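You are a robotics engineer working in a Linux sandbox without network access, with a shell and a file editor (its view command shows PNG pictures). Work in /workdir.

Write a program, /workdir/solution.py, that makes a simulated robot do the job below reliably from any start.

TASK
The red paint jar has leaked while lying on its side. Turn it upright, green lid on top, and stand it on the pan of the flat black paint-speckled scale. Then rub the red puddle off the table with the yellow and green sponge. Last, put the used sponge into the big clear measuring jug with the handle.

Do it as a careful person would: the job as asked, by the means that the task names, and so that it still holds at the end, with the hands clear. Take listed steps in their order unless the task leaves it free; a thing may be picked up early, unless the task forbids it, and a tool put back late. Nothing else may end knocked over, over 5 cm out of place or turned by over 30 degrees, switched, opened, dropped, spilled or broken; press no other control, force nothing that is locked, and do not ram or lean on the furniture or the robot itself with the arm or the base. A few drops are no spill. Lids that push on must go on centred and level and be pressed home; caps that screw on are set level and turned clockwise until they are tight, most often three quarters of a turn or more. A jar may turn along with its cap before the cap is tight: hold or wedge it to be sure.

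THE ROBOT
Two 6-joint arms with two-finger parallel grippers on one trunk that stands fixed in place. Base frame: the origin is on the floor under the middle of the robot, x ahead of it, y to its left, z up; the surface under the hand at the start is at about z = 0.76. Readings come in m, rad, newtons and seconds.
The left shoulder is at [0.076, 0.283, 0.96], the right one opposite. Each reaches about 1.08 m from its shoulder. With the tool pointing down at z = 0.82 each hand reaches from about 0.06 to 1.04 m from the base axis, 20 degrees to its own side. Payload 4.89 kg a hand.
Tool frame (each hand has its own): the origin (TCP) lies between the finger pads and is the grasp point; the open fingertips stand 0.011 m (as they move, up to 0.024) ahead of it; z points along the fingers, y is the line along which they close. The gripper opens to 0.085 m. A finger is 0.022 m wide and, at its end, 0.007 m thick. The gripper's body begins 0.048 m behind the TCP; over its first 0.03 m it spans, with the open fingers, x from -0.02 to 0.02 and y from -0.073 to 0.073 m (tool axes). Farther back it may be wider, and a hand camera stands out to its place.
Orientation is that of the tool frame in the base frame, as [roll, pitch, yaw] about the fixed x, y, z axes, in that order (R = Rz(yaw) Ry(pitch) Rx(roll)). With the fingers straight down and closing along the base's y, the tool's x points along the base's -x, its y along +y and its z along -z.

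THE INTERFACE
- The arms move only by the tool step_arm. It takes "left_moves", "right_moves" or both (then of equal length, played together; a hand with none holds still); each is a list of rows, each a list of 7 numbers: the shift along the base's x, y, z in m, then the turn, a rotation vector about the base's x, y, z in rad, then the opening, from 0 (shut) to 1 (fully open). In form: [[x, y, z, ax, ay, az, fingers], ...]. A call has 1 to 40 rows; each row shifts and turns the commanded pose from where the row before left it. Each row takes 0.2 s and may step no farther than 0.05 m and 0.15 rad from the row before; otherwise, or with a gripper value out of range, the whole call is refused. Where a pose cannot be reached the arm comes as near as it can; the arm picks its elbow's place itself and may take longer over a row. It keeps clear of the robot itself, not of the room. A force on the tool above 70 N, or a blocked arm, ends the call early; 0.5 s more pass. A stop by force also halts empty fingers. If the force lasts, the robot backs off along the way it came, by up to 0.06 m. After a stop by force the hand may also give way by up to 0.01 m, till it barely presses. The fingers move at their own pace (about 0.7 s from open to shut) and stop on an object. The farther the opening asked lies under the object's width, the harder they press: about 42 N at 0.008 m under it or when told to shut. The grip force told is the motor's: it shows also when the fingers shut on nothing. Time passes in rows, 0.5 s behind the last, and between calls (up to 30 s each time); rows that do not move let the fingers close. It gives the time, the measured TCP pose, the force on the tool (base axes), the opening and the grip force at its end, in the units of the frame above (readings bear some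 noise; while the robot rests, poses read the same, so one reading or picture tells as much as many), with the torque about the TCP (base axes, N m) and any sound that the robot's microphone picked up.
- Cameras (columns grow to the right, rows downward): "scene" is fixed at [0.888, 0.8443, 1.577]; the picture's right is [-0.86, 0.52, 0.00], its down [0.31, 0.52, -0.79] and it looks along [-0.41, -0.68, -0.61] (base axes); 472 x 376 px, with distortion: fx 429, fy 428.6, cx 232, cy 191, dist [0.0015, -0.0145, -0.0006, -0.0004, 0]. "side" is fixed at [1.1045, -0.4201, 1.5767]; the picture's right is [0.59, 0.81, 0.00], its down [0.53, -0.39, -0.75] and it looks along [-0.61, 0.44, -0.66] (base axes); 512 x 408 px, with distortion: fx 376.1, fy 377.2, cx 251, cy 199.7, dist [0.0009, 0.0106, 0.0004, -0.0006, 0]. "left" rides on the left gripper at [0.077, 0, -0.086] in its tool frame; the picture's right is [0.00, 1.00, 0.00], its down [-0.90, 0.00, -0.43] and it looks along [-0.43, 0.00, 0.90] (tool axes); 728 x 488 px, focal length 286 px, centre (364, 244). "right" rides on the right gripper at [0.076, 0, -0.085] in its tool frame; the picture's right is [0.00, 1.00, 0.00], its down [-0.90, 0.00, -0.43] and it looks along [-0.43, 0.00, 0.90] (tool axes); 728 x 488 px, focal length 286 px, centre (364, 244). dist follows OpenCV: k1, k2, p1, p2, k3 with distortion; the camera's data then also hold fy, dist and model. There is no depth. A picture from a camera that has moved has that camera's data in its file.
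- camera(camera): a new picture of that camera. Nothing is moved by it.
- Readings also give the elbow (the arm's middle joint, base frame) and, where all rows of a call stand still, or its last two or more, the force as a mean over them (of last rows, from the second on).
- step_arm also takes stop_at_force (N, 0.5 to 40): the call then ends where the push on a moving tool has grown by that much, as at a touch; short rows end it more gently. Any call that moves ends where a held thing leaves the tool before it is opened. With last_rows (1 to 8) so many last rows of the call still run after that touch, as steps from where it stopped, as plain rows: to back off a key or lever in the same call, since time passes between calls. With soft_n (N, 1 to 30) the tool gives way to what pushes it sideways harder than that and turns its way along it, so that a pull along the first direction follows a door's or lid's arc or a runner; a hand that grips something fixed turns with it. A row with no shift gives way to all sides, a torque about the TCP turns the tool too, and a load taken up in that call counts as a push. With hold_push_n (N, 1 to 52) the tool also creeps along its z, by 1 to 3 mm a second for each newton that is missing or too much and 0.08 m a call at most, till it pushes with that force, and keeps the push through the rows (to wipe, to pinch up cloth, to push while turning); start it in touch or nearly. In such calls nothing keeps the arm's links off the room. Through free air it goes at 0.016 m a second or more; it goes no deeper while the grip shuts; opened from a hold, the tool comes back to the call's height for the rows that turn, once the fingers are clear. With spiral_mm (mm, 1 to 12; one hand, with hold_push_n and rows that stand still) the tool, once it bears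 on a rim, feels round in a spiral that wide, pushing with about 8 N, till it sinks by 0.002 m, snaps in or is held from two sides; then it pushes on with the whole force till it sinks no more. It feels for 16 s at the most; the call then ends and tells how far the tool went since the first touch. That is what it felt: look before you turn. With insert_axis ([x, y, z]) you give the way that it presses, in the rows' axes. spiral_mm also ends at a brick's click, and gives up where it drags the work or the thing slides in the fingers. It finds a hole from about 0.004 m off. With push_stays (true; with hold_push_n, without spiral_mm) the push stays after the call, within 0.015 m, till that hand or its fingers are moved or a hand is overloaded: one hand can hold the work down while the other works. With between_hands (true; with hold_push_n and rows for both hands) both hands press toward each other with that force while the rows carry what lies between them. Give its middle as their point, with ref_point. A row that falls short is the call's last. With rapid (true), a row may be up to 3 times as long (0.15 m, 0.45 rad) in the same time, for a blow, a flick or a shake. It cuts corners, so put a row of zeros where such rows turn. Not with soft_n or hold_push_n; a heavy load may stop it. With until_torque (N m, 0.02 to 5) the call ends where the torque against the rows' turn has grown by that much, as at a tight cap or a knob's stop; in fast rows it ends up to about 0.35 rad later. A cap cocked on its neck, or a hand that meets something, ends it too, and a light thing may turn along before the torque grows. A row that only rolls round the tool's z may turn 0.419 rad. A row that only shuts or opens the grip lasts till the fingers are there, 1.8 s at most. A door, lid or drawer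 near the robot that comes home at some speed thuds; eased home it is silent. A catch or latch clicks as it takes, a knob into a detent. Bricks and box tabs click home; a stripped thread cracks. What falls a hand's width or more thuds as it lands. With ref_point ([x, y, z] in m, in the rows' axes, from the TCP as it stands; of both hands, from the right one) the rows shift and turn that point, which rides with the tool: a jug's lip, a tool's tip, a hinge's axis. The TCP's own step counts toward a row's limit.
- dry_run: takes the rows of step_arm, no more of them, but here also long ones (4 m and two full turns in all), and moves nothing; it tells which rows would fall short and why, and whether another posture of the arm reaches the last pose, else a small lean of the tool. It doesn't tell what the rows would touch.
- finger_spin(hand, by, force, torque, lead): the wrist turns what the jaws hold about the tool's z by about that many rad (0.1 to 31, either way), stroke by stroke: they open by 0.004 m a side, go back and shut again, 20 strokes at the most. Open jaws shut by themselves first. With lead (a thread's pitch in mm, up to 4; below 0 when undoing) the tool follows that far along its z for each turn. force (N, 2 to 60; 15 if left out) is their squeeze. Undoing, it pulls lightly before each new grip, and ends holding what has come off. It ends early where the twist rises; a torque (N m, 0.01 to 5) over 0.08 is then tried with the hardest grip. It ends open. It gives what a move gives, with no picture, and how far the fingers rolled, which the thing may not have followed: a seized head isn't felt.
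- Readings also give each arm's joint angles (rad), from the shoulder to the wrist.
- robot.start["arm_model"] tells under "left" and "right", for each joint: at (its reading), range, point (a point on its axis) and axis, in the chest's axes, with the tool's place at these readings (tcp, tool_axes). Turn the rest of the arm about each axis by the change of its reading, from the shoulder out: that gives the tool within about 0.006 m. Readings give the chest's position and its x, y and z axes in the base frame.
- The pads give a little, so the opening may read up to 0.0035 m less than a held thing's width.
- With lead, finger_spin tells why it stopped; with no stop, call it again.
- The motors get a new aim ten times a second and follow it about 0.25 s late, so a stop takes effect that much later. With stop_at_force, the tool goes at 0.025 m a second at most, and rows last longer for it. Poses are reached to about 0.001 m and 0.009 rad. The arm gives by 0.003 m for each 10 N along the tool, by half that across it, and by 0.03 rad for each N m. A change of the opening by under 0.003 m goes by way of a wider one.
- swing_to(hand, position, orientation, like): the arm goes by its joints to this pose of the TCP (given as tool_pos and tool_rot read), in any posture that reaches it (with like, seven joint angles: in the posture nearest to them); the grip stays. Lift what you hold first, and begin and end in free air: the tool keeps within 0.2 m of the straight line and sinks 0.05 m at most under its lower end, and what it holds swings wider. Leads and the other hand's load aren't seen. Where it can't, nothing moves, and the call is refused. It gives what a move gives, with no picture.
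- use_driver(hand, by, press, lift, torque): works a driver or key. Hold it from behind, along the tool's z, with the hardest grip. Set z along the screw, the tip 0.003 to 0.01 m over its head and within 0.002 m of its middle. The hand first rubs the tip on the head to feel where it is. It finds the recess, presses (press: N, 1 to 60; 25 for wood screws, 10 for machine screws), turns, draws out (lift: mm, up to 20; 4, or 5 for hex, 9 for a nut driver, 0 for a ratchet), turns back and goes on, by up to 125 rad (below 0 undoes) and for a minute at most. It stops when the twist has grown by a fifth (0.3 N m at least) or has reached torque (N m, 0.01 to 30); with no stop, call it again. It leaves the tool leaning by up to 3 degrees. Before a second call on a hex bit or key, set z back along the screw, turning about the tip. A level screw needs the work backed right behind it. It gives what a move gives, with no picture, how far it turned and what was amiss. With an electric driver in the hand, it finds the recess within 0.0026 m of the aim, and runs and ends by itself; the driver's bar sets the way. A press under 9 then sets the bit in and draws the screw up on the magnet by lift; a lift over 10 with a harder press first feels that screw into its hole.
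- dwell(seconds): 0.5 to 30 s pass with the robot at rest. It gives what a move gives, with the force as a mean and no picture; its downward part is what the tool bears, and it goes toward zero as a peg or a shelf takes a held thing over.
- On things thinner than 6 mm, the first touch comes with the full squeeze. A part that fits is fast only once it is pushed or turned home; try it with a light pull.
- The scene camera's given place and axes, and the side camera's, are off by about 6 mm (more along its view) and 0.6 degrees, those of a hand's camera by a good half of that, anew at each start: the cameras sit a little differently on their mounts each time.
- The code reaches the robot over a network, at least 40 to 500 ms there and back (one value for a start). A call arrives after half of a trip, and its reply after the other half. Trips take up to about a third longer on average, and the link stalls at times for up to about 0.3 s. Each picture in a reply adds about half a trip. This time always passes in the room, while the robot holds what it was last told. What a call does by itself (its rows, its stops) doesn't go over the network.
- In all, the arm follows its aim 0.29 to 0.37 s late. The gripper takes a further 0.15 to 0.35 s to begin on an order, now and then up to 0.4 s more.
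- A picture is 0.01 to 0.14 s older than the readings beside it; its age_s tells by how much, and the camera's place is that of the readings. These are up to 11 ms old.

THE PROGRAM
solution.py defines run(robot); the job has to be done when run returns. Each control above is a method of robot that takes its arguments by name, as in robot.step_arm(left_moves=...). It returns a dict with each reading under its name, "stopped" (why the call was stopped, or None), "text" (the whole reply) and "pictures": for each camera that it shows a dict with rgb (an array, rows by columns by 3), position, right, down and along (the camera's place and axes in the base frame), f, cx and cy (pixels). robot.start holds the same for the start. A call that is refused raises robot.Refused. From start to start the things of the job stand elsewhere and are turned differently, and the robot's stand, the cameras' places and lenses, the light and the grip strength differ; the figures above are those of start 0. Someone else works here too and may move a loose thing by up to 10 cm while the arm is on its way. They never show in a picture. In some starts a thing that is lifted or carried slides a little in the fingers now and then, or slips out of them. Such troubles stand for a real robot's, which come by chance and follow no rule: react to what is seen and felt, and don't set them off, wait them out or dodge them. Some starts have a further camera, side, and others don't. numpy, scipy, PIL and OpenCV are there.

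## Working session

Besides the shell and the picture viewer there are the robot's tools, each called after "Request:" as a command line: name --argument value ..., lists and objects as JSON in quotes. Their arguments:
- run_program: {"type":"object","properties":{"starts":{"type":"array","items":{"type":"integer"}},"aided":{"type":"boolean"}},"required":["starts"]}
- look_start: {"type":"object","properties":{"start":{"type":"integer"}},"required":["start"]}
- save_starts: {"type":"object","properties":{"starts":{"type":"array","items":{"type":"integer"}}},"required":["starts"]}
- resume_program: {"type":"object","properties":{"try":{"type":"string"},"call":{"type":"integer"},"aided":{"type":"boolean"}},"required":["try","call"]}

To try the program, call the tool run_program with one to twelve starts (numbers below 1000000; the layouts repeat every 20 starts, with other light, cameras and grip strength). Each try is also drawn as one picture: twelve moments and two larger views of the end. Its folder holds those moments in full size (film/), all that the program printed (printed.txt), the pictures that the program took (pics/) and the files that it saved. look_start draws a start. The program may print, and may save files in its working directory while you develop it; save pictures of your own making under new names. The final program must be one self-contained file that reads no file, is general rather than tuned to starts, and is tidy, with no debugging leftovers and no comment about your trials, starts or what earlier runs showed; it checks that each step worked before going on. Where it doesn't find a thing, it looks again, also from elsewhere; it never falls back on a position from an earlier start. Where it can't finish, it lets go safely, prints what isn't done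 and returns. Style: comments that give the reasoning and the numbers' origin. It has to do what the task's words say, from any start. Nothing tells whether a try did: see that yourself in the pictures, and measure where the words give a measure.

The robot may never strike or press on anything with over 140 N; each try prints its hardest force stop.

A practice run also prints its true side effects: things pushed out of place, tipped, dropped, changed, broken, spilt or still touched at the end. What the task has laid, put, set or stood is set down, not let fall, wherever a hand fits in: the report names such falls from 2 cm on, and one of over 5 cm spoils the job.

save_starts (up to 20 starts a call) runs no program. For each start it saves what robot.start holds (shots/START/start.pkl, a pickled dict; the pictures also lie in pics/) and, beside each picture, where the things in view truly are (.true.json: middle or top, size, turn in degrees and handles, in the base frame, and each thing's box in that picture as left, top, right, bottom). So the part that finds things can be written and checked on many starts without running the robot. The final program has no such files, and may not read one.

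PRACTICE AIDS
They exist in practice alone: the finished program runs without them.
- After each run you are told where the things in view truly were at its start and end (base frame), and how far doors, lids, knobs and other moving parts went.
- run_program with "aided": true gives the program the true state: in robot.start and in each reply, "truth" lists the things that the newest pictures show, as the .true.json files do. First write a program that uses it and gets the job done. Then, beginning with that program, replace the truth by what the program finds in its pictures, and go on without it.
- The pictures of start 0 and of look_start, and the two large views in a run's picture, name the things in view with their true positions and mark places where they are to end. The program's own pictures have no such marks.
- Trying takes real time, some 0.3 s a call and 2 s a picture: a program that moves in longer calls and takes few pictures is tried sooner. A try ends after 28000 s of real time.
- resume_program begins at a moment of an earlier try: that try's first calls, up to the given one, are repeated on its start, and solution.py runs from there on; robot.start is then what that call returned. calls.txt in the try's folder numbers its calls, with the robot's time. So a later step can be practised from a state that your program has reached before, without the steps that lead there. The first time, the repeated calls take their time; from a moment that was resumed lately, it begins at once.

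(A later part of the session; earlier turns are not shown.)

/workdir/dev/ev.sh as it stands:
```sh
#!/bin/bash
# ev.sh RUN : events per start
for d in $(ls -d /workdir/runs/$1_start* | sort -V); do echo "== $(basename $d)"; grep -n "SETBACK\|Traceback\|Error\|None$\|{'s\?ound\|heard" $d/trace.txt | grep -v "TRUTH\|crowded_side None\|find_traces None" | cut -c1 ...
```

```bash
cd /workdir; sed -n 400,740p dev/p2_move.py; cat dev/hook.py
```

```text
        """The arm can't point back at the robot, so half way up the hand swings round to point left."""
        hand, jar = self.right, self.seen["jar"]
        self.lift_jar()
        hand.move(self.carry_pose((jar.place + self.stage) / 2, tilted(heading(-jar.axes[:, 2]), 0)), 0.015)
        hand.move(self.carry_pose(self.stage, tilted(-70, 0)), 0.015)
        hand.move(self.carry_pose(self.stage, tilted(-70, -45)), 0.015)

    def turn_lying_jar(self, jar):
        """Lay a jar whose lid points away from the robot down again with its lid to the robot."""
        hand, yaw = self.right, heading(-jar.axes[:, 2])
        start = wrap(yaw, 180) if abs(yaw) > 110 else yaw
        hand.travel(Pose(jar.place + 0.085 * Z, tilted(start, 0)))
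        jar = self.confirm("jar", hand.look())
        hand.move(Pose(jar.place + 0.055 * Z, hand.pose.axes), 0.015, within=0.0015)
        if hand.feel_to(Pose(jar.place + 0.004 * Z, hand.pose.axes), 5) > 0.01:
            raise Setback("the hand met something on its way down to the jar")
        hand.take(JAR, jar, 0)
        self.lift_jar()
        swing = yaw - np.sign(yaw) * (40 if abs(yaw) > 110 else 0)  # the wrist has no full half turn to spare
        hand.move(self.carry_pose(jar.place, hand.pose.axes), 0.015)
        hand.move(self.carry_pose(self.stage + 0.04 * X, hand.pose.axes), 0.015)
        for part in (0.5, 1):
            hand.move(self.carry_pose(self.stage + 0.04 * X, tilted(start - part * swing, 0)))
        self.put_jar_down()

    def take_by_lid(self, jar):
        hand = self.right
        top = jar.place + 0.066 * Z
        over = hand.travel(*(Pose(top + 0.06 * Z, tilted(yaw, 0)) for yaw in (0, 45, -45)))
        jar = self.confirm("jar", hand.look())
        grasp = Pose(at_height(jar.place, top[2] - 0.008), over.axes)  # the fingertips end at the lid's lower edge
        hand.move(shifted(grasp, 0.03 * Z), 0.015, within=0.002)
        if hand.feel_to(grasp, 5) > 0.005:
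            raise Setback("the hand met something on its way down to the lid")
        hand.take(JAR, jar, 0)
        self.lift_jar()

    def put_on_pan(self):
        hand, axes = self.right, self.right.pose.axes
        hand.track_load()
        hand.move(self.carry_pose(chain(hand.pose, hand.hold).place, axes), 0.01)
        for _ in range(3):
            pan = self.pan()
            hand.move(self.carry_pose(pan, axes), 0.02)
            views = [hand.hide_in(self.left.look(), body=True), hand.hide_in(hand.look())]
            if not self.find("scale", views, pan, 0.15):
                hand.move(self.carry_pose(self.stage, axes), 0.02)
                self.locate("scale", self.left)
                self.watch_pan()
            elif level_distance(self.pan(), pan) < 0.015:
                return self.put_jar_down()
        hand.move(self.carry_pose(self.stage, axes), 0.02)
        raise Setback("the scale doesn't stay in one place")

    def lay_jar(self, right_here):
        """Get rid of the jar: back where it was just lifted, else on free table, upright or lying."""
        hand = self.right
        jar = chain(hand.pose, hand.hold)
        if not right_here and hand.air_under_load(self.level_at(jar.place)) > 0.03:
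            axis = jar.axes[:, 2]
            levelling, _ = Rotation.align_vectors([Z if axis[2] > 0.85 else axis * (X + Y)], [axis])
            hand.move(self.carry_pose(self.stage, levelling.as_matrix() @ hand.pose.axes), 0.015)
        self.put_jar_down()

    def put_jar_down(self):
        hand = self.right
        hand.set_down(self.level_at(chain(hand.pose, hand.hold).place))
        self.seen["jar"] = Sighting(*chain(hand.pose, hand.hold), "set down", 0)
        hand.release()
        hand.back_off(0.12)

    # ---- the sponge

    def free_spot(self):
        """Bare table between the puddle and the scale, where the sponge can be handed over or laid down."""
        puddle = self.seen["puddle"].place
        return np.array([puddle[0], min(puddle[1] + 0.11, self.pan()[1] - 0.26), TABLE])

    def sponge_yaws(self, hand, sponge, closing):
        """The hand's two turns that close along this direction; first the one whose camera has room."""
        def room(yaw):
            camera = sponge.place + 0.09 * tilted(yaw, 0)[:, 0]
            gaps = [level_distance(camera, self.seen[name].place) - JUG_RADIUS
                    for name in ("jar", "jug") if name in self.seen]
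            return min(gaps + [0.04]) - 1e-5 * abs(yaw)

        yaw = wrap(heading(closing) - 90)
        return sorted((yaw, wrap(yaw + 180)), key=room, reverse=True)

    def take_sponge(self, hand, sponge):
        """From above: lying, across its width and with the fingertips well off the table; on end, by its top."""
        on_end = sponge.stance == "on its end"
        closing = 2 if on_end else 1
        top = sponge.place[2] + SPONGE.stances[sponge.stance][1]
        self.make_way(hand, sponge.place)
        over = hand.travel(*(Pose(at_height(sponge.place, top + 0.045), tilted(yaw, 0))
                             for yaw in self.sponge_yaws(hand, sponge, sponge.axes[:, closing])))
        sponge = self.confirm("sponge", hand.look())
        askew = wrap(heading(sponge.axes[:, closing]) - heading(over.axes[:, 1]), 180)
        grasp = Pose(at_height(sponge.place, top - 0.002), turn("z", askew) @ over.axes)
        hand.move(shifted(grasp, 0.025 * Z), 0.015)
        if hand.feel_to(grasp, 4) > 0.005:
            raise Setback("the hand met something on its way down to the sponge")
        hand.take(SPONGE, sponge, SPONGE_BY_THICKNESS if on_end else SPONGE_BY_WIDTH)
        hand.move(shifted(hand.pose, 0.03 * Z), 0.01)

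    def carry_sponge(self, hand, goal):
        """Low over the table, unless the scale with the jar or the jug is near the way."""
        way = np.linspace(hand.pose.place, goal.place, 10)
        if min(level_distance(p, self.seen[name].place) for p in way for name in ("scale", "jug") if name in self.seen) < 0.16:
            hand.travel(goal)
        else:
            if abs(heading(-hand.pose.axes[:, 0]) - heading(-goal.axes[:, 0])) > 150:
                hand.move(Pose(way[5], DOWN), 0.02)
            hand.move(goal, 0.02)

    def lay_sponge(self, hand):
        spot = self.free_spot()
        self.make_way(hand, spot)
        self.carry_sponge(hand, Pose(spot + (hand.hold.place[2] + 0.07) * Z, DOWN))
        hand.set_down(TABLE)
        self.seen["sponge"] = Sighting(*chain(hand.pose, hand.hold), "set down", 0)
        hand.release()
        hand.back_off(0.06)

    def tip_over(self, hand, sponge):
        """Lay a standing sponge onto its foam side by a push against the top of its green side."""
        green = sponge.axes[:, 2]
        top = at_height(sponge.place, sponge.place[2] + SPONGE.stances[sponge.stance][1])
        self.make_way(hand, sponge.place)
        hand.rise(hand.clear_height())
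        hand.grip(0.1)
        start = hand.travel(*(Pose(top + 0.045 * green + 0.03 * Z, tilted(yaw, 0))
                              for yaw in self.sponge_yaws(hand, sponge, green)))
        if hand.feel_to(shifted(start, -0.022 * Z), 4) < 0.005:
            hand.feel_to(shifted(hand.pose, -0.07 * green), 6)
        hand.rise(hand.clear_height())
        hand.grip(1)

    def fetch_sponge(self, sponge):
        """Work toward having the sponge in the right hand, lying flat; True once it is."""
        above = Pose(sponge.place + 0.1 * Z, DOWN)
        hand = self.right if sponge.place[1] < 0.2 and self.right.reaches(*self.right.route(above)) else self.left
        if sponge.stance in ("on its side", "on its end"):
            self.tip_over(hand, sponge)
            return False
        self.take_sponge(hand, sponge)
        if hand is self.left:
            self.lay_sponge(hand)
        return hand is self.right

    # ---- the puddle

    def wipe_puddle(self):
        """One round of work on the puddle; True once the table is seen to be clean."""
        hand = self.right
        if self.dirty is None:
            self.dirty = self.locate("puddle", hand)
        if not hand.load and not self.fetch_sponge(self.locate("sponge")):
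            return False
        self.rub(self.dirty)
        puddle = self.seen["puddle"]
        hand.move(Pose(puddle.place + [0.03, 0.14, 0.125], DOWN), 0.02)  # the held sponge hides what lies under it
        traces = find_traces(hand.hide_in(hand.look()), puddle)
        if not traces or 0.8 * self.dirty.area < traces.area < 3e-4:  # a speck that rubbing doesn't shrink is old
            return True
        self.dirty = traces
        return False

    def rub(self, patch):
        """Blot the middle, then rub across it, slowly at first: a fast sponge only pushes the paint along."""
        hand = self.right
        self.carry_sponge(hand, Pose(patch.place - DOWN @ hand.hold.place * X + 0.06 * Z, DOWN))
        hand.set_down(TABLE)
        if hand.pose.place[2] > TABLE + 0.046:  # well held, it touches with the TCP 0.037 over the table
            raise Setback("the fingers hold only the sponge's edge")
        # The sponge's length lies along x; what of the patch it doesn't span is rubbed in side lanes.
        lane, sweep = max(patch.half[0] - SPONGE_HALF[0], 0) + 0.014, max(patch.half[1], 0.025)
        rows, here = [np.zeros(6)] * 20, np.zeros(3)
        for lane_x, pace in ((0, 0.005), (0, 0.01), (-lane, 0.01), (lane, 0.01), (-lane, 0.01), (lane, 0.01), (0, 0.01)):
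            for corner in (np.array([lane_x, sweep, 0]), np.array([lane_x, -sweep, 0])):
                count = int(np.linalg.norm(corner - here) / pace) + 1
                rows += [np.r_[corner - here, 0, 0, 0] / count] * count
                here = corner
        rows += [np.r_[-here, 0, 0, 0] / 6] * 6
        while rows:
            stopped = hand.play(rows[:40], hold_push_n=7)
            rows = rows[40:]
            if stopped or hand.pose.place[2] < TABLE + 0.024:  # the fingertips would scrape the table
                raise Setback("the sponge has shifted in the fingers")
        hand.move(shifted(hand.pose, 0.03 * Z), 0.01)

    # ---- the jug

    def stow_sponge(self):
        """One round of work on putting the sponge away; True once it is seen in the jug."""
        if not self.right.load and not self.left.load:
            if self.sponge_in_jug():
                return True
            sponge = self.locate("sponge")
            if sponge.stance == "on its end":
                self.take_sponge(self.left, sponge)
            elif not self.fetch_sponge(sponge):
                return False
        if self.right.load:
            self.hand_over()
        self.lower_into_jug()
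        return False

    def hand_over(self):
        """The right hand offers the sponge at 45 degrees, and the left takes its upper end across its thickness.

        Only the left arm reaches the jug, and only hanging from its end does the sponge reach the jug's floor.
        """
        giver, taker = self.right, self.left
        self.carry_sponge(giver, Pose(self.free_spot() + 0.07 * Z, DOWN))
        giver.track_load()
        giver.move(Pose(self.free_spot() + 0.095 * Z, turn("x", 45) @ tilted(90, 0)), 0.02)
        sponge, axes = chain(giver.pose, giver.hold), turn("x", -45) @ DOWN
        grasp = aimed(sponge.place, SPONGE_HALF[0] + 0.001, axes)  # the shut fingertips reach 0.022 onto it
        taker.grip(0.75)
        taker.travel(shifted(grasp, -0.16 * axes[:, 2]))
        taker.move(shifted(grasp, -0.04 * axes[:, 2]), 0.02, within=0.002)
        giver.rest()
        if taker.feel_to(grasp, 4) > 0.008:
            raise Setback("the left hand met something on its way to the sponge")
        taker.take(SPONGE, sponge, SPONGE_BY_THICKNESS)
        giver.release(0.9)
        giver.back_off(0.10)
        taker.hold = find_held(SPONGE, giver.look(), taker.pose, taker.hold, may_turn=True)
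        giver.grip(1)

    def lower_into_jug(self):
        hand = self.left
        hand.move(Pose(at_height(hand.pose.place, hand.clear_height()), DOWN), 0.02)
        for attempt in range(4):
            jug = self.locate("jug", hand) if attempt or "jug" not in self.seen else self.seen["jug"]
            self.make_way(hand, jug.place)
            over = hand.travel(Pose(at_height(jug.place, JUG_RIM + 0.115), DOWN))
            jug = find_jug([hand.hide_in(hand.look())], jug.place, 0.006)
            if not jug or jug.quality < 0.25:
                continue
            over = Pose(at_height(jug.place, over.place[2]), DOWN)
            hand.move(over, within=0.0015)
            # Deeper than 0.032 under the rim, the fingers' links could not open.
            if hand.feel_to(Pose(at_height(jug.place, JUG_RIM - 0.032), DOWN), 2.5, pace=0.005) < 0.03:
                return self.leave_in_jug(over)
            hand.move(over, 0.015)
        raise Setback("the sponge doesn't go into the jug")

    def leave_in_jug(self, over):
        """Open only as far as the jug has room, and see that the sponge stays behind.

        Soft foam may cling to a finger; lifted out like that, it would fall from a height.
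        """
        hand, low = self.left, self.left.pose
        self.seen["sponge"] = Sighting(*chain(low, hand.hold), "set down", 0)
        held = sunk_by(SPONGE, hand.look(), chain(low, hand.hold))
        for _ in range(3):
            hand.release(0.43)
            hand.move(shifted(low, 0.025 * Z), 0.005)
            hand.grip(0.55)
            if sunk_by(SPONGE, hand.look(), chain(hand.pose, hand.hold)) > held + 0.012:
                hand.move(over, 0.015)
                return hand.grip(1)
            hand.grip(SPONGE_BY_THICKNESS)
            hand.move(low, 0.004)
        hand.take(SPONGE, chain(hand.pose, hand.hold), SPONGE_BY_THICKNESS)
        hand.move(over, 0.015)
        raise Setback("the sponge clings to the fingers")

    def sponge_in_jug(self):
        jug = self.locate("jug", self.left)
        self.left.travel(Pose(at_height(jug.place, JUG_RIM + 0.115) + 0.06 * X, DOWN))
        return sponge_shows(self.left.look(), at_height(jug.place, TABLE + 0.06), 0.045) > 8e-4

    # ---- the whole

    def let_go(self, right_here):
        """Set down what the hands still hold, open them, and get them clear."""
        for hand in (self.left, self.right):
            if hand.load is JAR:
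                self.lay_jar(right_here)
            elif hand.load is SPONGE:
                self.lay_sponge(hand)
            elif hand.opening < 1 or hand.pose.place[2] < hand.clear_height():
                hand.release(max(hand.opening, min(hand.width / FULL_OPENING + 0.15, 1)))
                hand.back_off(0.04)
                hand.rise(hand.clear_height())
                hand.grip(1)

    def recover(self):
        """True once both hands are empty and clear."""
        for attempt in range(4):
            try:
                self.let_go(right_here=attempt > 1)
                return True
            except Setback as setback:
                print(f"While letting go: {setback}.")
        return False

    def persist(self, work):
        """Repeat a round of work until it reports its step done."""
        for _ in range(10):
            try:
                if work():
                    return
            except Setback as setback:
                print(f"Trying again: {setback}.")
                if not self.recover():
                    raise GiveUp("the hands can't get free") from setback
        raise GiveUp("too many tries failed")

    def look_around(self):
        self.survey(self.left, ["jug"])
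        if "jug" not in self.seen:
            with contextlib.suppress(GiveUp):  # it is looked for again when it is needed
                self.locate("jug", self.left)
        self.survey(self.right, ["scale", "sponge", "jar", "puddle"])
        return True

    def withdraw(self):
        self.park(self.left)
        self.park(self.right)
        return True


def run(robot):
    job = Job(robot)
    steps = [("look around", job.look_around), ("stand the jar on the scale", job.stand_jar),
             ("rub the puddle off", job.wipe_puddle), ("put the sponge into the jug", job.stow_sponge),
             ("see that the jar still stands", job.stand_jar), ("withdraw", job.withdraw)]
    try:
        while steps:
            job.persist(steps[0][1])
            steps.pop(0)
        print("Done: the jar stands on the scale, the puddle is gone and the sponge is in the jug.")
    except (GiveUp, robot.Refused) as reason:
        job.recover()
        print(f"Not done: {', '.join(name for name, _ in steps)} ({reason}).")


# ======== development harness (not part of the final program)
import pickle as _pk, time as _time, traceback as _tb
np.set_printoptions(precision=3, suppress=True, linewidth=200)
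_log = open("trace.txt", "w"); _S = {"n": 0, "t": 0, "truth": {}, "calls": 0}
def _p(*a): print("%3d %5.1f" % (_S["calls"], _S["t"]), *a, file=_log, flush=True)
_NAMES = {"jar": "red paint jar", "sponge": "sponge", "scale": "paint scale", "jug": "measuring jug"}
class _Robot:
    def __init__(s, r): s.r = r; s.start = r.start; s.Refused = r.Refused
    def dry_run(s, **k):
        r = s.r.dry_run(**k); _S["calls"] += 1
        bad = {a: b for a, b in r.items() if "short" in a}
        if bad: _p("   dry", str(bad)[:200])
        return r
    def step_arm(s, **k):
        r = s.r.step_arm(**k); _S["t"] = r["t"]; _S["calls"] += 1; h = "left" if "left_moves" in k else "right"
        snd = {a: b for a, b in r.items() if "sound" in a or "heard" in a}
        _p("   ", h[0], len(k[h + "_moves"]), np.array(r[h + "_tool_pos"]), "F", np.round(r.get(h + "_mean force", r[h + "_ft_force"]), 1), "w", r[h + "_gripper_width"], r[h + "_gripper_force"],
           {a: b for a, b in k.items() if "moves" not in a} or "", (r["stopped"] or "")[:90], snd or "")
        return r
    def camera(s, camera):
        r = s.r.camera(camera=camera); _S["calls"] += 1; _S["reply"] = r
        for t in r.get("truth") or []:
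            if t["name"] in _NAMES.values():
                o = _S["truth"].get(t["name"])
                if not o or np.linalg.norm(np.subtract(o["centre"], t["centre"])) > 0.003: _p("TRUTH", t["name"], t["centre"], t.get("yaw"), t.get("tilt"))
                _S["truth"][t["name"]] = t
        return r
_look = Hand.look
def _look2(self):
    v = _look(self); _S["n"] += 1; r = _S["reply"]; name = "v%03d%s" % (_S["n"], self.side[0])
    _pk.dump(dict(picture=r["pictures"][self.side], tool=tuple(self.pose), width=self.width, mount=self.mount, truth=r.get("truth")), open(name + ".pkl", "wb"))
    _p("  look", name); return v
Hand.look = _look2
def _trace(owner, name, show=True):
    f = getattr(owner, name) if owner else globals()[name]
    def g(*a, **k):
        if not show: _p(">", name)
        r = f(*a, **k)
        if show:
            if isinstance(r, Sighting): txt = "%s %s x%.0f z%.0f q%.2f" % (r.stance, r.place, heading(r.axes[:, 0]), heading(-r.axes[:, 2]), r.quality)
            elif isinstance(r, Pose): txt = r.place
            elif isinstance(r, Patch): txt = '%s %s %.1f' % (r.place[:2], r.half, r.area * 1e4)
            else: txt = r
            _p("=", name, *[x for x in a if isinstance(x, str)], txt)
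        return r
    setattr(owner, name, g) if owner else globals().__setitem__(name, g)
for _n in ("find", "confirm"): _trace(Job, _n)
for _n in ("find_mount", "find_held", "crowded_side", "find_traces", "sponge_shows", "find_jug", "sunk_by"): _trace(None, _n)
for _n in [n for n in vars(Job) if n[0] != "_" and n not in ("find", "confirm", "other", "pan", "carry_pose", "free_spot", "sponge_yaws", "make_way", "look_down", "level_at", "hide_lookalikes", "persist", "park")]: _trace(Job, _n, False)
_init = Setback.__init__
def _sb(self, *a): _p("SETBACK", *a); _init(self, *a)
Setback.__init__ = _sb
_run = run
def run(robot):
    try: _run(_Robot(robot))
    except Exception: _p(_tb.format_exc()); raise
```

Request:
run_program --starts '[14,16,18,23,19,25,30,31,33,48,49,62]' --aided true

```text
start 14: the program ran to its end; ended at 339 s after 175 calls; force stops 0; side effects: none; picture: runs/015_start14/film.png
truly, at the start (base frame, m): red paint jar middle [0.863, -0.139, 0.796], turned 90.0 degrees; paint scale pan top [0.618, 0.05, 0.778], turned -90.0 degrees; sponge middle [0.609, -0.137, 0.776]; measuring jug middle [0.54, 0.324, 0.832], turned -3.0 degrees
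truly, at the end (base frame, m): red paint jar middle [0.617, 0.047, 0.841], turned 20.0 degrees; paint scale pan top [0.618, 0.05, 0.778], turned -90.0 degrees; sponge middle [0.525, 0.323, 0.811]; measuring jug middle [0.54, 0.324, 0.832], turned -3.0 degrees; narrow flat brush middle [0.746, 0.498, 0.865], turned -40.0 degrees; wide flat brush middle [0.755, 0.547, 0.865], turned -160.0 degrees; detail brush middle [0.794, 0.515, 0.865], turned 80.0 degrees; brush pot middle [0.765, 0.52, 0.807], turned 90.0 degrees
truly, parts that move: paint scale tare button slides from 0 (shut) to 2 (open) mm: -0 at the start, -0 to -0 on the way, -0 at the end; magenta tube lid turns from 0 (shut) to 150 (open) degrees: 0 at the start, 0 to 0 on the way, 0 at the end; ochre tube lid turns from 0 (shut) to 150 (open) degrees: -0 at the start, -0 to -0 on the way, -0 at the end; lemon tube lid turns from 0 (shut) to 150 (open) degrees: -0 at the start, -0 to -0 on the way, -0 at the end; clamp lamp key slides from 0 (shut) to 2 (open) mm: -0 at the start, -0 to -0 on the way, -0 at the end
Done: the jar stands on the scale, the puddle is gone and the sponge is in the jug.

start 16: the program ran to its end; ended at 314 s after 184 calls; force stops 0; side effects: none; picture: runs/015_start16/film.png
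truly, at the start (base frame, m): red paint jar middle [0.813, -0.089, 0.796], turned 90.0 degrees; paint scale pan top [0.568, 0.1, 0.778], turned -90.0 degrees; sponge middle [0.524, -0.08, 0.776]; measuring jug middle [0.436, 0.406, 0.832], turned 65.0 degrees; paint scale middle [0.55, 0.1, 0.769], turned -90.0 degrees
truly, at the end (base frame, m): red paint jar middle [0.567, 0.098, 0.841], turned 20.0 degrees; paint scale pan top [0.568, 0.1, 0.778], turned -90.0 degrees; sponge middle [0.431, 0.394, 0.811]; measuring jug middle [0.436, 0.406, 0.832], turned 65.0 degrees; narrow flat brush middle [0.696, 0.548, 0.865], turned -40.0 degrees; wide flat brush middle [0.705, 0.597, 0.865], turned -160.0 degrees; detail brush middle [0.744, 0.565, 0.865], turned 80.0 degrees; paint jar lid middle [0.567, 0.098, 0.896], turned 20.0 degrees; brush pot middle [0.715, 0.57, 0.807], turned 90.0 degrees
truly, parts that move: lemon tube lid turns from 0 (shut) to 150 (open) degrees: -0 at the start, -0 to -0 on the way, -0 at the end; ochre tube lid turns from 0 (shut) to 150 (open) degrees: -0 at the start, -0 to -0 on the way, -0 at the end; paint scale tare button slides from 0 (shut) to 2 (open) mm: -0 at the start, -0 to -0 on the way, -0 at the end; magenta tube lid turns from 0 (shut) to 150 (open) degrees: 0 at the start, 0 to 0 on the way, 0 at the end; clamp lamp key slides from 0 (shut) to 2 (open) mm: -0 at the start, -0 to -0 on the way, -0 at the end
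Done: the jar stands on the scale, the puddle is gone and the sponge is in the jug.

start 18: the program ran to its end; ended at 286 s after 174 calls; force stops 0; side effects: none; picture: runs/015_start18/film.png
truly, at the start (base frame, m): red paint jar middle [0.813, -0.139, 0.796], turned 90.0 degrees; paint scale pan top [0.568, 0.05, 0.778], turned -90.0 degrees; sponge middle [0.422, -0.238, 0.776]; measuring jug middle [0.513, 0.486, 0.832], turned 136.0 degrees
truly, at the end (base frame, m): red paint jar middle [0.569, 0.046, 0.841], turned 20.0 degrees; paint scale pan top [0.568, 0.05, 0.778], turned -90.0 degrees; sponge middle [0.528, 0.475, 0.811]; measuring jug middle [0.513, 0.486, 0.832], turned 136.0 degrees; narrow flat brush middle [0.696, 0.498, 0.865], turned -40.0 degrees; wide flat brush middle [0.705, 0.547, 0.865], turned -160.0 degrees; detail brush middle [0.744, 0.515, 0.865], turned 80.0 degrees; brush pot middle [0.715, 0.52, 0.807], turned 90.0 degrees; paint jar lid middle [0.569, 0.046, 0.896], turned 20.0 degrees
truly, parts that move: magenta tube lid turns from 0 (shut) to 150 (open) degrees: 0 at the start, 0 to 0 on the way, 0 at the end; ochre tube lid turns from 0 (shut) to 150 (open) degrees: -0 at the start, -0 to -0 on the way, -0 at the end; lemon tube lid turns from 0 (shut) to 150 (open) degrees: -0 at the start, -0 to -0 on the way, -0 at the end; paint scale tare button slides from 0 (shut) to 2 (open) mm: -0 at the start, -0 to -0 on the way, -0 at the end; clamp lamp key slides from 0 (shut) to 2 (open) mm: -0 at the start, -0 to -0 on the way, -0 at the end
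Done: the jar stands on the scale, the puddle is gone and the sponge is in the jug.

start 23: the program ran to its end; ended at 290 s after 174 calls; force stops 0; side effects: none; picture: runs/015_start23/film.png
truly, at the start (base frame, m): red paint jar middle [0.913, -0.089, 0.796], turned 90.0 degrees; paint scale pan top [0.668, 0.1, 0.778], turned -90.0 degrees; sponge middle [0.543, -0.079, 0.776]; measuring jug middle [0.55, 0.405, 0.832], turned -174.0 degrees; paint scale middle [0.65, 0.1, 0.769], turned -90.0 degrees; paint scale tare button middle [0.564, 0.045, 0.779], slid to -0.0 (shut 0.0, open 0.002)
truly, at the end (base frame, m): red paint jar middle [0.668, 0.099, 0.841], turned 20.0 degrees; paint scale pan top [0.668, 0.1, 0.778], turned -90.0 degrees; sponge middle [0.568, 0.405, 0.811]; measuring jug middle [0.55, 0.405, 0.832], turned -174.0 degrees; narrow flat brush middle [0.796, 0.548, 0.865], turned -40.0 degrees; paint jar lid middle [0.668, 0.099, 0.896], turned 20.0 degrees; wide flat brush middle [0.805, 0.597, 0.865], turned -160.0 degrees
truly, parts that move: paint scale tare button slides from 0 (shut) to 2 (open) mm: -0 at the start, -0 to -0 on the way, -0 at the end; lemon tube lid turns from 0 (shut) to 150 (open) degrees: -0 at the start, -0 to -0 on the way, -0 at the end; ochre tube lid turns from 0 (shut) to 150 (open) degrees: -0 at the start, -0 to -0 on the way, -0 at the end; magenta tube lid turns from 0 (shut) to 150 (open) degrees: 0 at the start, 0 to 0 on the way, 0 at the end; clamp lamp key slides from 0 (shut) to 2 (open) mm: -0 at the start, -0 to -0 on the way, -0 at the end
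Done: the jar stands on the scale, the puddle is gone and the sponge is in the jug.

start 19: the program ran to its end; ended at 291 s after 175 calls; force stops 0; side effects: none; picture: runs/015_start19/film.png
truly, at the start (base frame, m): red paint jar middle [0.863, -0.089, 0.796], turned 90.0 degrees; paint scale pan top [0.618, 0.1, 0.778], turned -90.0 degrees; sponge middle [0.47, -0.22, 0.776]; measuring jug middle [0.571, 0.32, 0.832], turned -45.0 degrees; paint scale middle [0.6, 0.1, 0.769], turned -90.0 degrees; paint scale tare button middle [0.514, 0.045, 0.779], slid to -0.0 (shut 0.0, open 0.002)
truly, at the end (base frame, m): red paint jar middle [0.616, 0.1, 0.841], turned 20.0 degrees; paint scale pan top [0.618, 0.1, 0.778], turned -90.0 degrees; sponge middle [0.556, 0.323, 0.811]; measuring jug middle [0.571, 0.32, 0.832], turned -45.0 degrees; narrow flat brush middle [0.746, 0.548, 0.865], turned -40.0 degrees; wide flat brush middle [0.755, 0.597, 0.865], turned -160.0 degrees; paint jar lid middle [0.616, 0.1, 0.896], turned 20.0 degrees; detail brush middle [0.794, 0.565, 0.865], turned 80.0 degrees
truly, parts that move: paint scale tare button slides from 0 (shut) to 2 (open) mm: -0 at the start, -0 to -0 on the way, -0 at the end; lemon tube lid turns from 0 (shut) to 150 (open) degrees: -0 at the start, -0 to -0 on the way, -0 at the end; ochre tube lid turns from 0 (shut) to 150 (open) degrees: -0 at the start, -0 to -0 on the way, -0 at the end; magenta tube lid turns from 0 (shut) to 150 (open) degrees: 0 at the start, 0 to 0 on the way, 0 at the end; clamp lamp key slides from 0 (shut) to 2 (open) mm: -0 at the start, -0 to -0 on the way, -0 at the end
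Done: the jar stands on the scale, the puddle is gone and the sponge is in the jug.

start 25: the program ran to its end; ended at 359 s after 186 calls; force stops 0; side effects: none; picture: runs/015_start25/film.png
truly, at the start (base frame, m): red paint jar middle [0.863, -0.089, 0.796], turned 90.0 degrees; paint scale pan top [0.618, 0.1, 0.778], turned -90.0 degrees; sponge middle [0.48, -0.235, 0.776]; measuring jug middle [0.655, 0.361, 0.832], turned -90.0 degrees
truly, at the end (base frame, m): red paint jar middle [0.617, 0.099, 0.841], turned 20.0 degrees; paint scale pan top [0.618, 0.1, 0.778], turned -90.0 degrees; sponge middle [0.657, 0.376, 0.811]; measuring jug middle [0.655, 0.361, 0.832], turned -90.0 degrees; narrow flat brush middle [0.746, 0.548, 0.865], turned -40.0 degrees; wide flat brush middle [0.755, 0.597, 0.865], turned -160.0 degrees; paint jar lid middle [0.617, 0.099, 0.896], turned 20.0 degrees; detail brush middle [0.794, 0.565, 0.865], turned 80.0 degrees
truly, parts that move: paint scale tare button slides from 0 (shut) to 2 (open) mm: -0 at the start, -0 to -0 on the way, -0 at the end; lemon tube lid turns from 0 (shut) to 150 (open) degrees: -0 at the start, -0 to -0 on the way, -0 at the end; ochre tube lid turns from 0 (shut) to 150 (open) degrees: -0 at the start, -0 to -0 on the way, -0 at the end; magenta tube lid turns from 0 (shut) to 150 (open) degrees: 0 at the start, 0 to 0 on the way, 0 at the end; clamp lamp key slides from 0 (shut) to 2 (open) mm: -0 at the start, -0 to -0 on the way, -0 at the end
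Done: the jar stands on the scale, the puddle is gone and the sponge is in the jug.

start 30: the program ran to its end; ended at 297 s after 174 calls; force stops 0; side effects: none; picture: runs/015_start30/film.png
truly, at the start (base frame, m): red paint jar middle [0.863, -0.088, 0.796], turned 90.0 degrees; paint scale pan top [0.618, 0.1, 0.778], turned -90.0 degrees; sponge middle [0.641, -0.137, 0.776]; measuring jug middle [0.596, 0.375, 0.832], turned 137.0 degrees
truly, at the end (base frame, m): red paint jar middle [0.618, 0.1, 0.841], turned 20.0 degrees; paint scale pan top [0.618, 0.1, 0.778], turned -90.0 degrees; sponge middle [0.608, 0.365, 0.811]; measuring jug middle [0.596, 0.375, 0.832], turned 137.0 degrees; narrow flat brush middle [0.746, 0.548, 0.865], turned -40.0 degrees; wide flat brush middle [0.755, 0.598, 0.865], turned -160.0 degrees; paint jar lid middle [0.618, 0.1, 0.896], turned 20.0 degrees; detail brush middle [0.794, 0.565, 0.865], turned 80.0 degrees
truly, parts that move: paint scale tare button slides from 0 (shut) to 2 (open) mm: -0 at the start, -0 to -0 on the way, -0 at the end; lemon tube lid turns from 0 (shut) to 150 (open) degrees: -0 at the start, -0 to -0 on the way, -0 at the end; ochre tube lid turns from 0 (shut) to 150 (open) degrees: -0 at the start, -0 to -0 on the way, -0 at the end; magenta tube lid turns from 0 (shut) to 150 (open) degrees: 0 at the start, 0 to 0 on the way, 0 at the end; clamp lamp key slides from 0 (shut) to 2 (open) mm: -0 at the start, -0 to -0 on the way, -0 at the end
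Done: the jar stands on the scale, the puddle is gone and the sponge is in the jug.

start 31: the program ran to its end; ended at 294 s after 182 calls; force stops 0; side effects: none; picture: runs/015_start31/film.png
truly, at the start (base frame, m): red paint jar middle [0.863, -0.139, 0.796], turned 90.0 degrees; paint scale pan top [0.618, 0.05, 0.778], turned -90.0 degrees; sponge middle [0.482, -0.218, 0.776]; measuring jug middle [0.482, 0.433, 0.832], turned -90.0 degrees
truly, at the end (base frame, m): red paint jar middle [0.619, 0.048, 0.841], turned 20.0 degrees; paint scale pan top [0.618, 0.05, 0.778], turned -90.0 degrees; sponge middle [0.483, 0.446, 0.811]; measuring jug middle [0.482, 0.433, 0.832], turned -90.0 degrees; narrow flat brush middle [0.746, 0.498, 0.865], turned -40.0 degrees; wide flat brush middle [0.755, 0.547, 0.865], turned -160.0 degrees; detail brush middle [0.794, 0.515, 0.865], turned 80.0 degrees; brush pot middle [0.765, 0.52, 0.807], turned 90.0 degrees
truly, parts that move: paint scale tare button slides from 0 (shut) to 2 (open) mm: -0 at the start, -0 to -0 on the way, -0 at the end; magenta tube lid turns from 0 (shut) to 150 (open) degrees: 0 at the start, 0 to 0 on the way, 0 at the end; ochre tube lid turns from 0 (shut) to 150 (open) degrees: -0 at the start, -0 to -0 on the way, -0 at the end; lemon tube lid turns from 0 (shut) to 150 (open) degrees: -0 at the start, -0 to -0 on the way, -0 at the end; clamp lamp key slides from 0 (shut) to 2 (open) mm: -0 at the start, -0 to -0 on the way, -0 at the end
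Done: the jar stands on the scale, the puddle is gone and the sponge is in the jug.

start 33: the program ran to its end; ended at 323 s after 173 calls; force stops 0; side effects: none; picture: runs/015_start33/film.png
truly, at the start (base frame, m): red paint jar middle [0.863, -0.039, 0.796], turned 90.0 degrees; paint scale pan top [0.618, 0.15, 0.778], turned -90.0 degrees; sponge middle [0.5, -0.038, 0.776]; measuring jug middle [0.572, 0.421, 0.832], turned 124.0 degrees; paint jar lid middle [0.807, -0.039, 0.796], turned 90.0 degrees
truly, at the end (base frame, m): red paint jar middle [0.619, 0.149, 0.841], turned 20.0 degrees; paint scale pan top [0.618, 0.15, 0.778], turned -90.0 degrees; sponge middle [0.584, 0.408, 0.811]; measuring jug middle [0.572, 0.421, 0.832], turned 124.0 degrees; paint jar lid middle [0.619, 0.149, 0.896], turned 20.0 degrees; narrow flat brush middle [0.746, 0.598, 0.865], turned -40.0 degrees; wide flat brush middle [0.755, 0.647, 0.865], turned -160.0 degrees; detail brush middle [0.794, 0.615, 0.865], turned 80.0 degrees
truly, parts that move: paint scale tare button slides from 0 (shut) to 2 (open) mm: -0 at the start, -0 to -0 on the way, -0 at the end; lemon tube lid turns from 0 (shut) to 150 (open) degrees: -0 at the start, -0 to -0 on the way, -0 at the end; ochre tube lid turns from 0 (shut) to 150 (open) degrees: -0 at the start, -0 to -0 on the way, -0 at the end; clamp lamp key slides from 0 (shut) to 2 (open) mm: -0 at the start, -0 to -0 on the way, -0 at the end
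Done: the jar stands on the scale, the puddle is gone and the sponge is in the jug.

start 48: the program ran to its end; ended at 335 s after 187 calls; force stops 0; side effects: none; picture: runs/015_start48/film.png
truly, at the start (base frame, m): red paint jar middle [0.913, -0.139, 0.796], turned 90.0 degrees; paint scale pan top [0.668, 0.05, 0.778], turned -90.0 degrees; sponge middle [0.501, -0.231, 0.776]; measuring jug middle [0.61, 0.321, 0.832], turned -67.0 degrees; paint scale tare button middle [0.564, -0.005, 0.779], slid to -0.0 (shut 0.0, open 0.002); paint scale middle [0.65, 0.05, 0.769], turned -90.0 degrees
truly, at the end (base frame, m): red paint jar middle [0.668, 0.049, 0.841], turned 20.0 degrees; paint scale pan top [0.668, 0.05, 0.778], turned -90.0 degrees; sponge middle [0.603, 0.335, 0.811]; measuring jug middle [0.61, 0.321, 0.832], turned -67.0 degrees; narrow flat brush middle [0.796, 0.498, 0.865], turned -40.0 degrees; wide flat brush middle [0.805, 0.547, 0.865], turned -160.0 degrees; detail brush middle [0.844, 0.515, 0.865], turned 80.0 degrees
truly, parts that move: paint scale tare button slides from 0 (shut) to 2 (open) mm: -0 at the start, -0 to -0 on the way, -0 at the end; magenta tube lid turns from 0 (shut) to 150 (open) degrees: 0 at the start, 0 to 0 on the way, 0 at the end; ochre tube lid turns from 0 (shut) to 150 (open) degrees: -0 at the start, -0 to -0 on the way, -0 at the end; lemon tube lid turns from 0 (shut) to 150 (open) degrees: -0 at the start, -0 to -0 on the way, -0 at the end; clamp lamp key slides from 0 (shut) to 2 (open) mm: -0 at the start, -0 to -0 on the way, -0 at the end
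Done: the jar stands on the scale, the puddle is gone and the sponge is in the jug.

start 49: the program ran to its end; ended at 331 s after 238 calls; force stops 0; side effects: none; picture: runs/015_start49/film.png
truly, at the start (base frame, m): red paint jar middle [0.863, -0.089, 0.796], turned 90.0 degrees; paint scale pan top [0.618, 0.1, 0.778], turned -90.0 degrees; sponge middle [0.52, -0.07, 0.776]; measuring jug middle [0.696, 0.447, 0.832], turned -3.0 degrees; paint scale tare button middle [0.514, 0.045, 0.779], slid to -0.0 (shut 0.0, open 0.002)
truly, at the end (base frame, m): red paint jar middle [0.62, 0.099, 0.841], turned 20.0 degrees; paint scale pan top [0.618, 0.1, 0.778], turned -90.0 degrees; sponge middle [1.007, 0.09, 0.777]; measuring jug middle [0.696, 0.447, 0.832], turned -3.0 degrees; paint jar lid middle [0.62, 0.099, 0.896], turned 20.0 degrees; paint scale tare button middle [0.514, 0.045, 0.779], slid to -0.0 (shut 0.0, open 0.002); narrow flat brush middle [0.746, 0.548, 0.865], turned -40.0 degrees; paint jar lid middle [0.809, -0.011, 0.796], turned 90.0 degrees; paint scale middle [0.6, 0.1, 0.769], turned -90.0 degrees; wide flat brush middle [0.755, 0.597, 0.865], turned -160.0 degrees; lamp adapter middle [0.774, -0.492, 0.782], turned 90.0 degrees; detail brush middle [0.794, 0.565, 0.865], turned 80.0 degrees; paint jar lid middle [0.81, 0.065, 0.796], turned 90.0 degrees; blue paint jar middle [0.864, -0.011, 0.796], turned 90.0 degrees
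truly, parts that move: paint scale tare button slides from 0 (shut) to 2 (open) mm: -0 at the start, -0 to -0 on the way, -0 at the end; lemon tube lid turns from 0 (shut) to 150 (open) degrees: -0 at the start, -0 to -0 on the way, -0 at the end; ochre tube lid turns from 0 (shut) to 150 (open) degrees: -0 at the start, -0 to -0 on the way, -0 at the end; magenta tube lid turns from 0 (shut) to 150 (open) degrees: 0 at the start, 0 to 0 on the way, 0 at the end; clamp lamp key slides from 0 (shut) to 2 (open) mm: -0 at the start, -0 to -0 on the way, -0 at the end
Not done: put the sponge into the jug, see that the jar still stands, withdraw (the sponge is nowhere to be seen).

start 62: the program ran to its end; ended at 286 s after 175 calls; force stops 0; side effects: none; picture: runs/015_start62/film.png
truly, at the start (base frame, m): red paint jar middle [0.863, -0.139, 0.796], turned 90.0 degrees; paint scale pan top [0.618, 0.05, 0.778], turned -90.0 degrees; sponge middle [0.498, -0.169, 0.776]; measuring jug middle [0.509, 0.233, 0.832], turned -172.0 degrees
truly, at the end (base frame, m): red paint jar middle [0.617, 0.049, 0.841], turned 20.0 degrees; paint scale pan top [0.618, 0.05, 0.778], turned -90.0 degrees; sponge middle [0.523, 0.234, 0.811]; measuring jug middle [0.509, 0.233, 0.832], turned -171.0 degrees; narrow flat brush middle [0.746, 0.498, 0.865], turned -40.0 degrees; wide flat brush middle [0.755, 0.547, 0.865], turned -160.0 degrees; detail brush middle [0.794, 0.515, 0.865], turned 80.0 degrees; brush pot middle [0.765, 0.52, 0.807], turned 90.0 degrees
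truly, parts that move: paint scale tare button slides from 0 (shut) to 2 (open) mm: -0 at the start, -0 to -0 on the way, -0 at the end; magenta tube lid turns from 0 (shut) to 150 (open) degrees: 0 at the start, 0 to 0 on the way, 0 at the end; ochre tube lid turns from 0 (shut) to 150 (open) degrees: -0 at the start, -0 to -0 on the way, -0 at the end; lemon tube lid turns from 0 (shut) to 150 (open) degrees: -0 at the start, -0 to -0 on the way, -0 at the end; clamp lamp key slides from 0 (shut) to 2 (open) mm: -0 at the start, -0 to -0 on the way, -0 at the end
Done: the jar stands on the scale, the puddle is gone and the sponge is in the jug.
```

```bash
cd /workdir; bash dev/ev.sh 015; grep -n "hand_over" runs/015_start49/trace.txt; awk '/hand_over/{f=1} f' runs/015_start49/trace.txt | head -70 | cut -c1-200
```

```text
== 015_start14
== 015_start16
17: 10  16.6 = find_jug None
18: 10  16.6 = find jug None
== 015_start18
== 015_start19
== 015_start23
== 015_start25
126: 99 175.3 = find sponge None
== 015_start30
== 015_start31
17: 10  14.9 = find_jug None
18: 10  14.9 = find jug None
== 015_start33
== 015_start48
133:107 168.9 = find sponge None
== 015_start49
228:175 284.2     l 5 [0.873 0.182 1.073] F [-0.1 -0.6  0.1] w 0.085 0.1   {'heard': 'thud'}
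231:176 284.2 = find sponge None
236:182 289.1 = find sponge None
241:188 294.4 = find sponge None
251:200 303.8 = find sponge None
256:206 308.6 = find sponge None
269:220 316.4 SETBACK the right arm can't reach there
274:226 321.8 = find sponge None
== 015_start62
153:119 208.6 > hand_over
119 208.6 > hand_over
119 208.6 > carry_sponge
120 210.6     r 6 [ 0.601 -0.162  0.831] F [-0.1 -0.1 -0.4] w 0.0407 7.3   
121 210.6 TRUTH sponge [0.601, -0.162, 0.808] None None
121 210.6   look v028r
121 210.6 = find_held [0.004 0.    0.02 ]
122 214.8     r 17 [ 0.601 -0.161  0.855] F [-0.2  0.  -0.1] w 0.0407 7.3   
123 216.9     l 4 [0.501 0.421 1.139] F [0. 0. 0.] w 0.0648 0.1   
125 220.5     l 14 [ 0.6   -0.004  0.986] F [ 0.3 -1.   0.2] w 0.0648 0.1   
126 223.0     l 9 [ 0.601 -0.09   0.899] F [ 0.3 -0.3 -0.1] w 0.0648 0.0   
127 224.2     r 3 [ 0.601 -0.161  0.856] F [-0.   0.1  0. ] w 0.0407 6.8   
128 227.3     l 12 [ 0.601 -0.116  0.87 ] F [0.  0.2 0. ] w 0.0648 0.0 {'stop_at_force': 4}  
129 229.6     l 4 [ 0.6   -0.116  0.87 ] F [-0.2  1.  -0. ] w 0.0221 8.6   
130 231.5     r 4 [ 0.601 -0.161  0.856] F [-0.2 -0.2 -0.4] w 0.0761 0.1   
131 234.0     r 9 [ 0.6   -0.233  0.926] F [-0.2 -0.4 -0.1] w 0.0761 0.1   
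132 234.0 TRUTH sponge [0.601, -0.146, 0.84] None None
132 234.0   look v029r
132 234.0 = find_held [-0.001 -0.     0.046]
133 236.0     r 4 [ 0.601 -0.233  0.926] F [ 0.  -0.1  0.1] w 0.085 0.0   
133 236.0 > lower_into_jug
134 238.9     l 11 [ 0.602 -0.116  1.03 ] F [0.  0.7 0.4] w 0.0221 7.2   
136 243.0     l 17 [0.678 0.447 1.032] F [ 0.2  0.5 -0.1] w 0.0221 7.0   
137 244.3     l 3 [0.679 0.445 1.02 ] F [ 0.2  0.1 -0.8] w 0.0221 7.2   
138 244.3 TRUTH sponge [0.681, 0.444, 0.978] None None
138 244.3   look v030l
138 244.3 = find_jug upright [0.681 0.448 0.905] x0 z-180 q0.47
139 245.7     l 3 [0.681 0.449 1.02 ] F [ 0.   0.4 -0.2] w 0.0221 7.5   
140 252.8     l 32 [0.682 0.449 0.871] F [-0.3 -0.1 -0.1] w 0.0221 7.2 {'stop_at_force': 2.5}  
140 252.8 > leave_in_jug
141 252.8 TRUTH sponge [0.683, 0.448, 0.829] None None
141 252.8   look v031l
141 252.8 = sunk_by -0.013103902739923633
142 254.8     l 4 [0.682 0.449 0.871] F [ 0.   0.  -0.1] w 0.037 0.1   
143 257.1     l 8 [0.681 0.449 0.896] F [-0.4  0.2 -0.1] w 0.037 0.0   
144 258.8     l 4 [0.681 0.449 0.896] F [-0.1  0.1 -0.1] w 0.0474 0.1   
145 258.8 TRUTH sponge [0.663, 0.444, 0.831] None None
145 258.8   look v032l
145 258.8 = sunk_by 0.0809352601952477
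146 261.8     l 11 [0.681 0.447 1.02 ] F [-0.   0.   0.2] w 0.0474 0.1   
147 264.1     l 4 [0.681 0.447 1.02 ] F [-0.1 -0.1 -0.3] w 0.085 0.1   
147 264.1 > stow_sponge
147 264.1 > sponge_in_jug
147 264.1 > locate
149 265.9     l 5 [0.71  0.507 1.07 ] F [-0.2  0.4  0.2] w 0.085 0.0   
150 265.9 TRUTH sponge [0.689, 0.474, 1.01] None None
150 265.9   look v033l
152 267.9     l 6 [0.71  0.386 1.071] F [ 0.1 -0.5  0.2] w 0.085 0.0   
153 267.9 TRUTH sponge [0.694, 0.348, 1.01] None None
153 267.9   look v034l
153 267.9 = find_jug upright [0.681 0.447 0.905] x0 z-180 q0.33
153 267.9 = find jug upright [0.681 0.447 0.905] x0 z-180 q0.33
155 270.0     l 5 [0.743 0.447 1.019] F [ 0.5  0.7 -0.1] w 0.085 0.1   
156 270.0 TRUTH sponge [0.728, 0.411, 0.957] None None
156 270.0   look v035l
156 270.0 = sponge_shows 0.0
156 270.0 > locate
158 271.9     l 5 [0.71  0.388 1.07 ] F [-0.3 -0.4  0.1] w 0.085 0.1   
159 271.9 TRUTH sponge [0.694, 0.348, 1.008] None None
159 271.9   look v036l
161 274.0     l 6 [0.713 0.51  1.07 ] F [ 0.   0.7 -0.2] w 0.085 0.1   
162 274.0 TRUTH sponge [0.707, 0.472, 1.008] None None
162 274.0   look v037l
162 274.0 = find sponge flipped [0.802 0.345 0.776] x-21 z69 q0.58
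164 277.0     l 6 [0.832 0.405 1.07 ] F [ 0.6 -0.3  0.1] w 0.085 0.0   
165 277.0 TRUTH sponge [0.828, 0.358, 1.008] None None
165 277.0   look v038l
167 279.1     l 6 [0.833 0.284 1.07 ] F [-0.1 -0.5 -0.1] w 0.085 0.0   
168 279.1 TRUTH sponge [0.823, 0.242, 1.007] None None
168 279.1   look v039l
168 279.1 = find sponge flipped [0.927 0.243 0.776] x85 z175 q0.53
```

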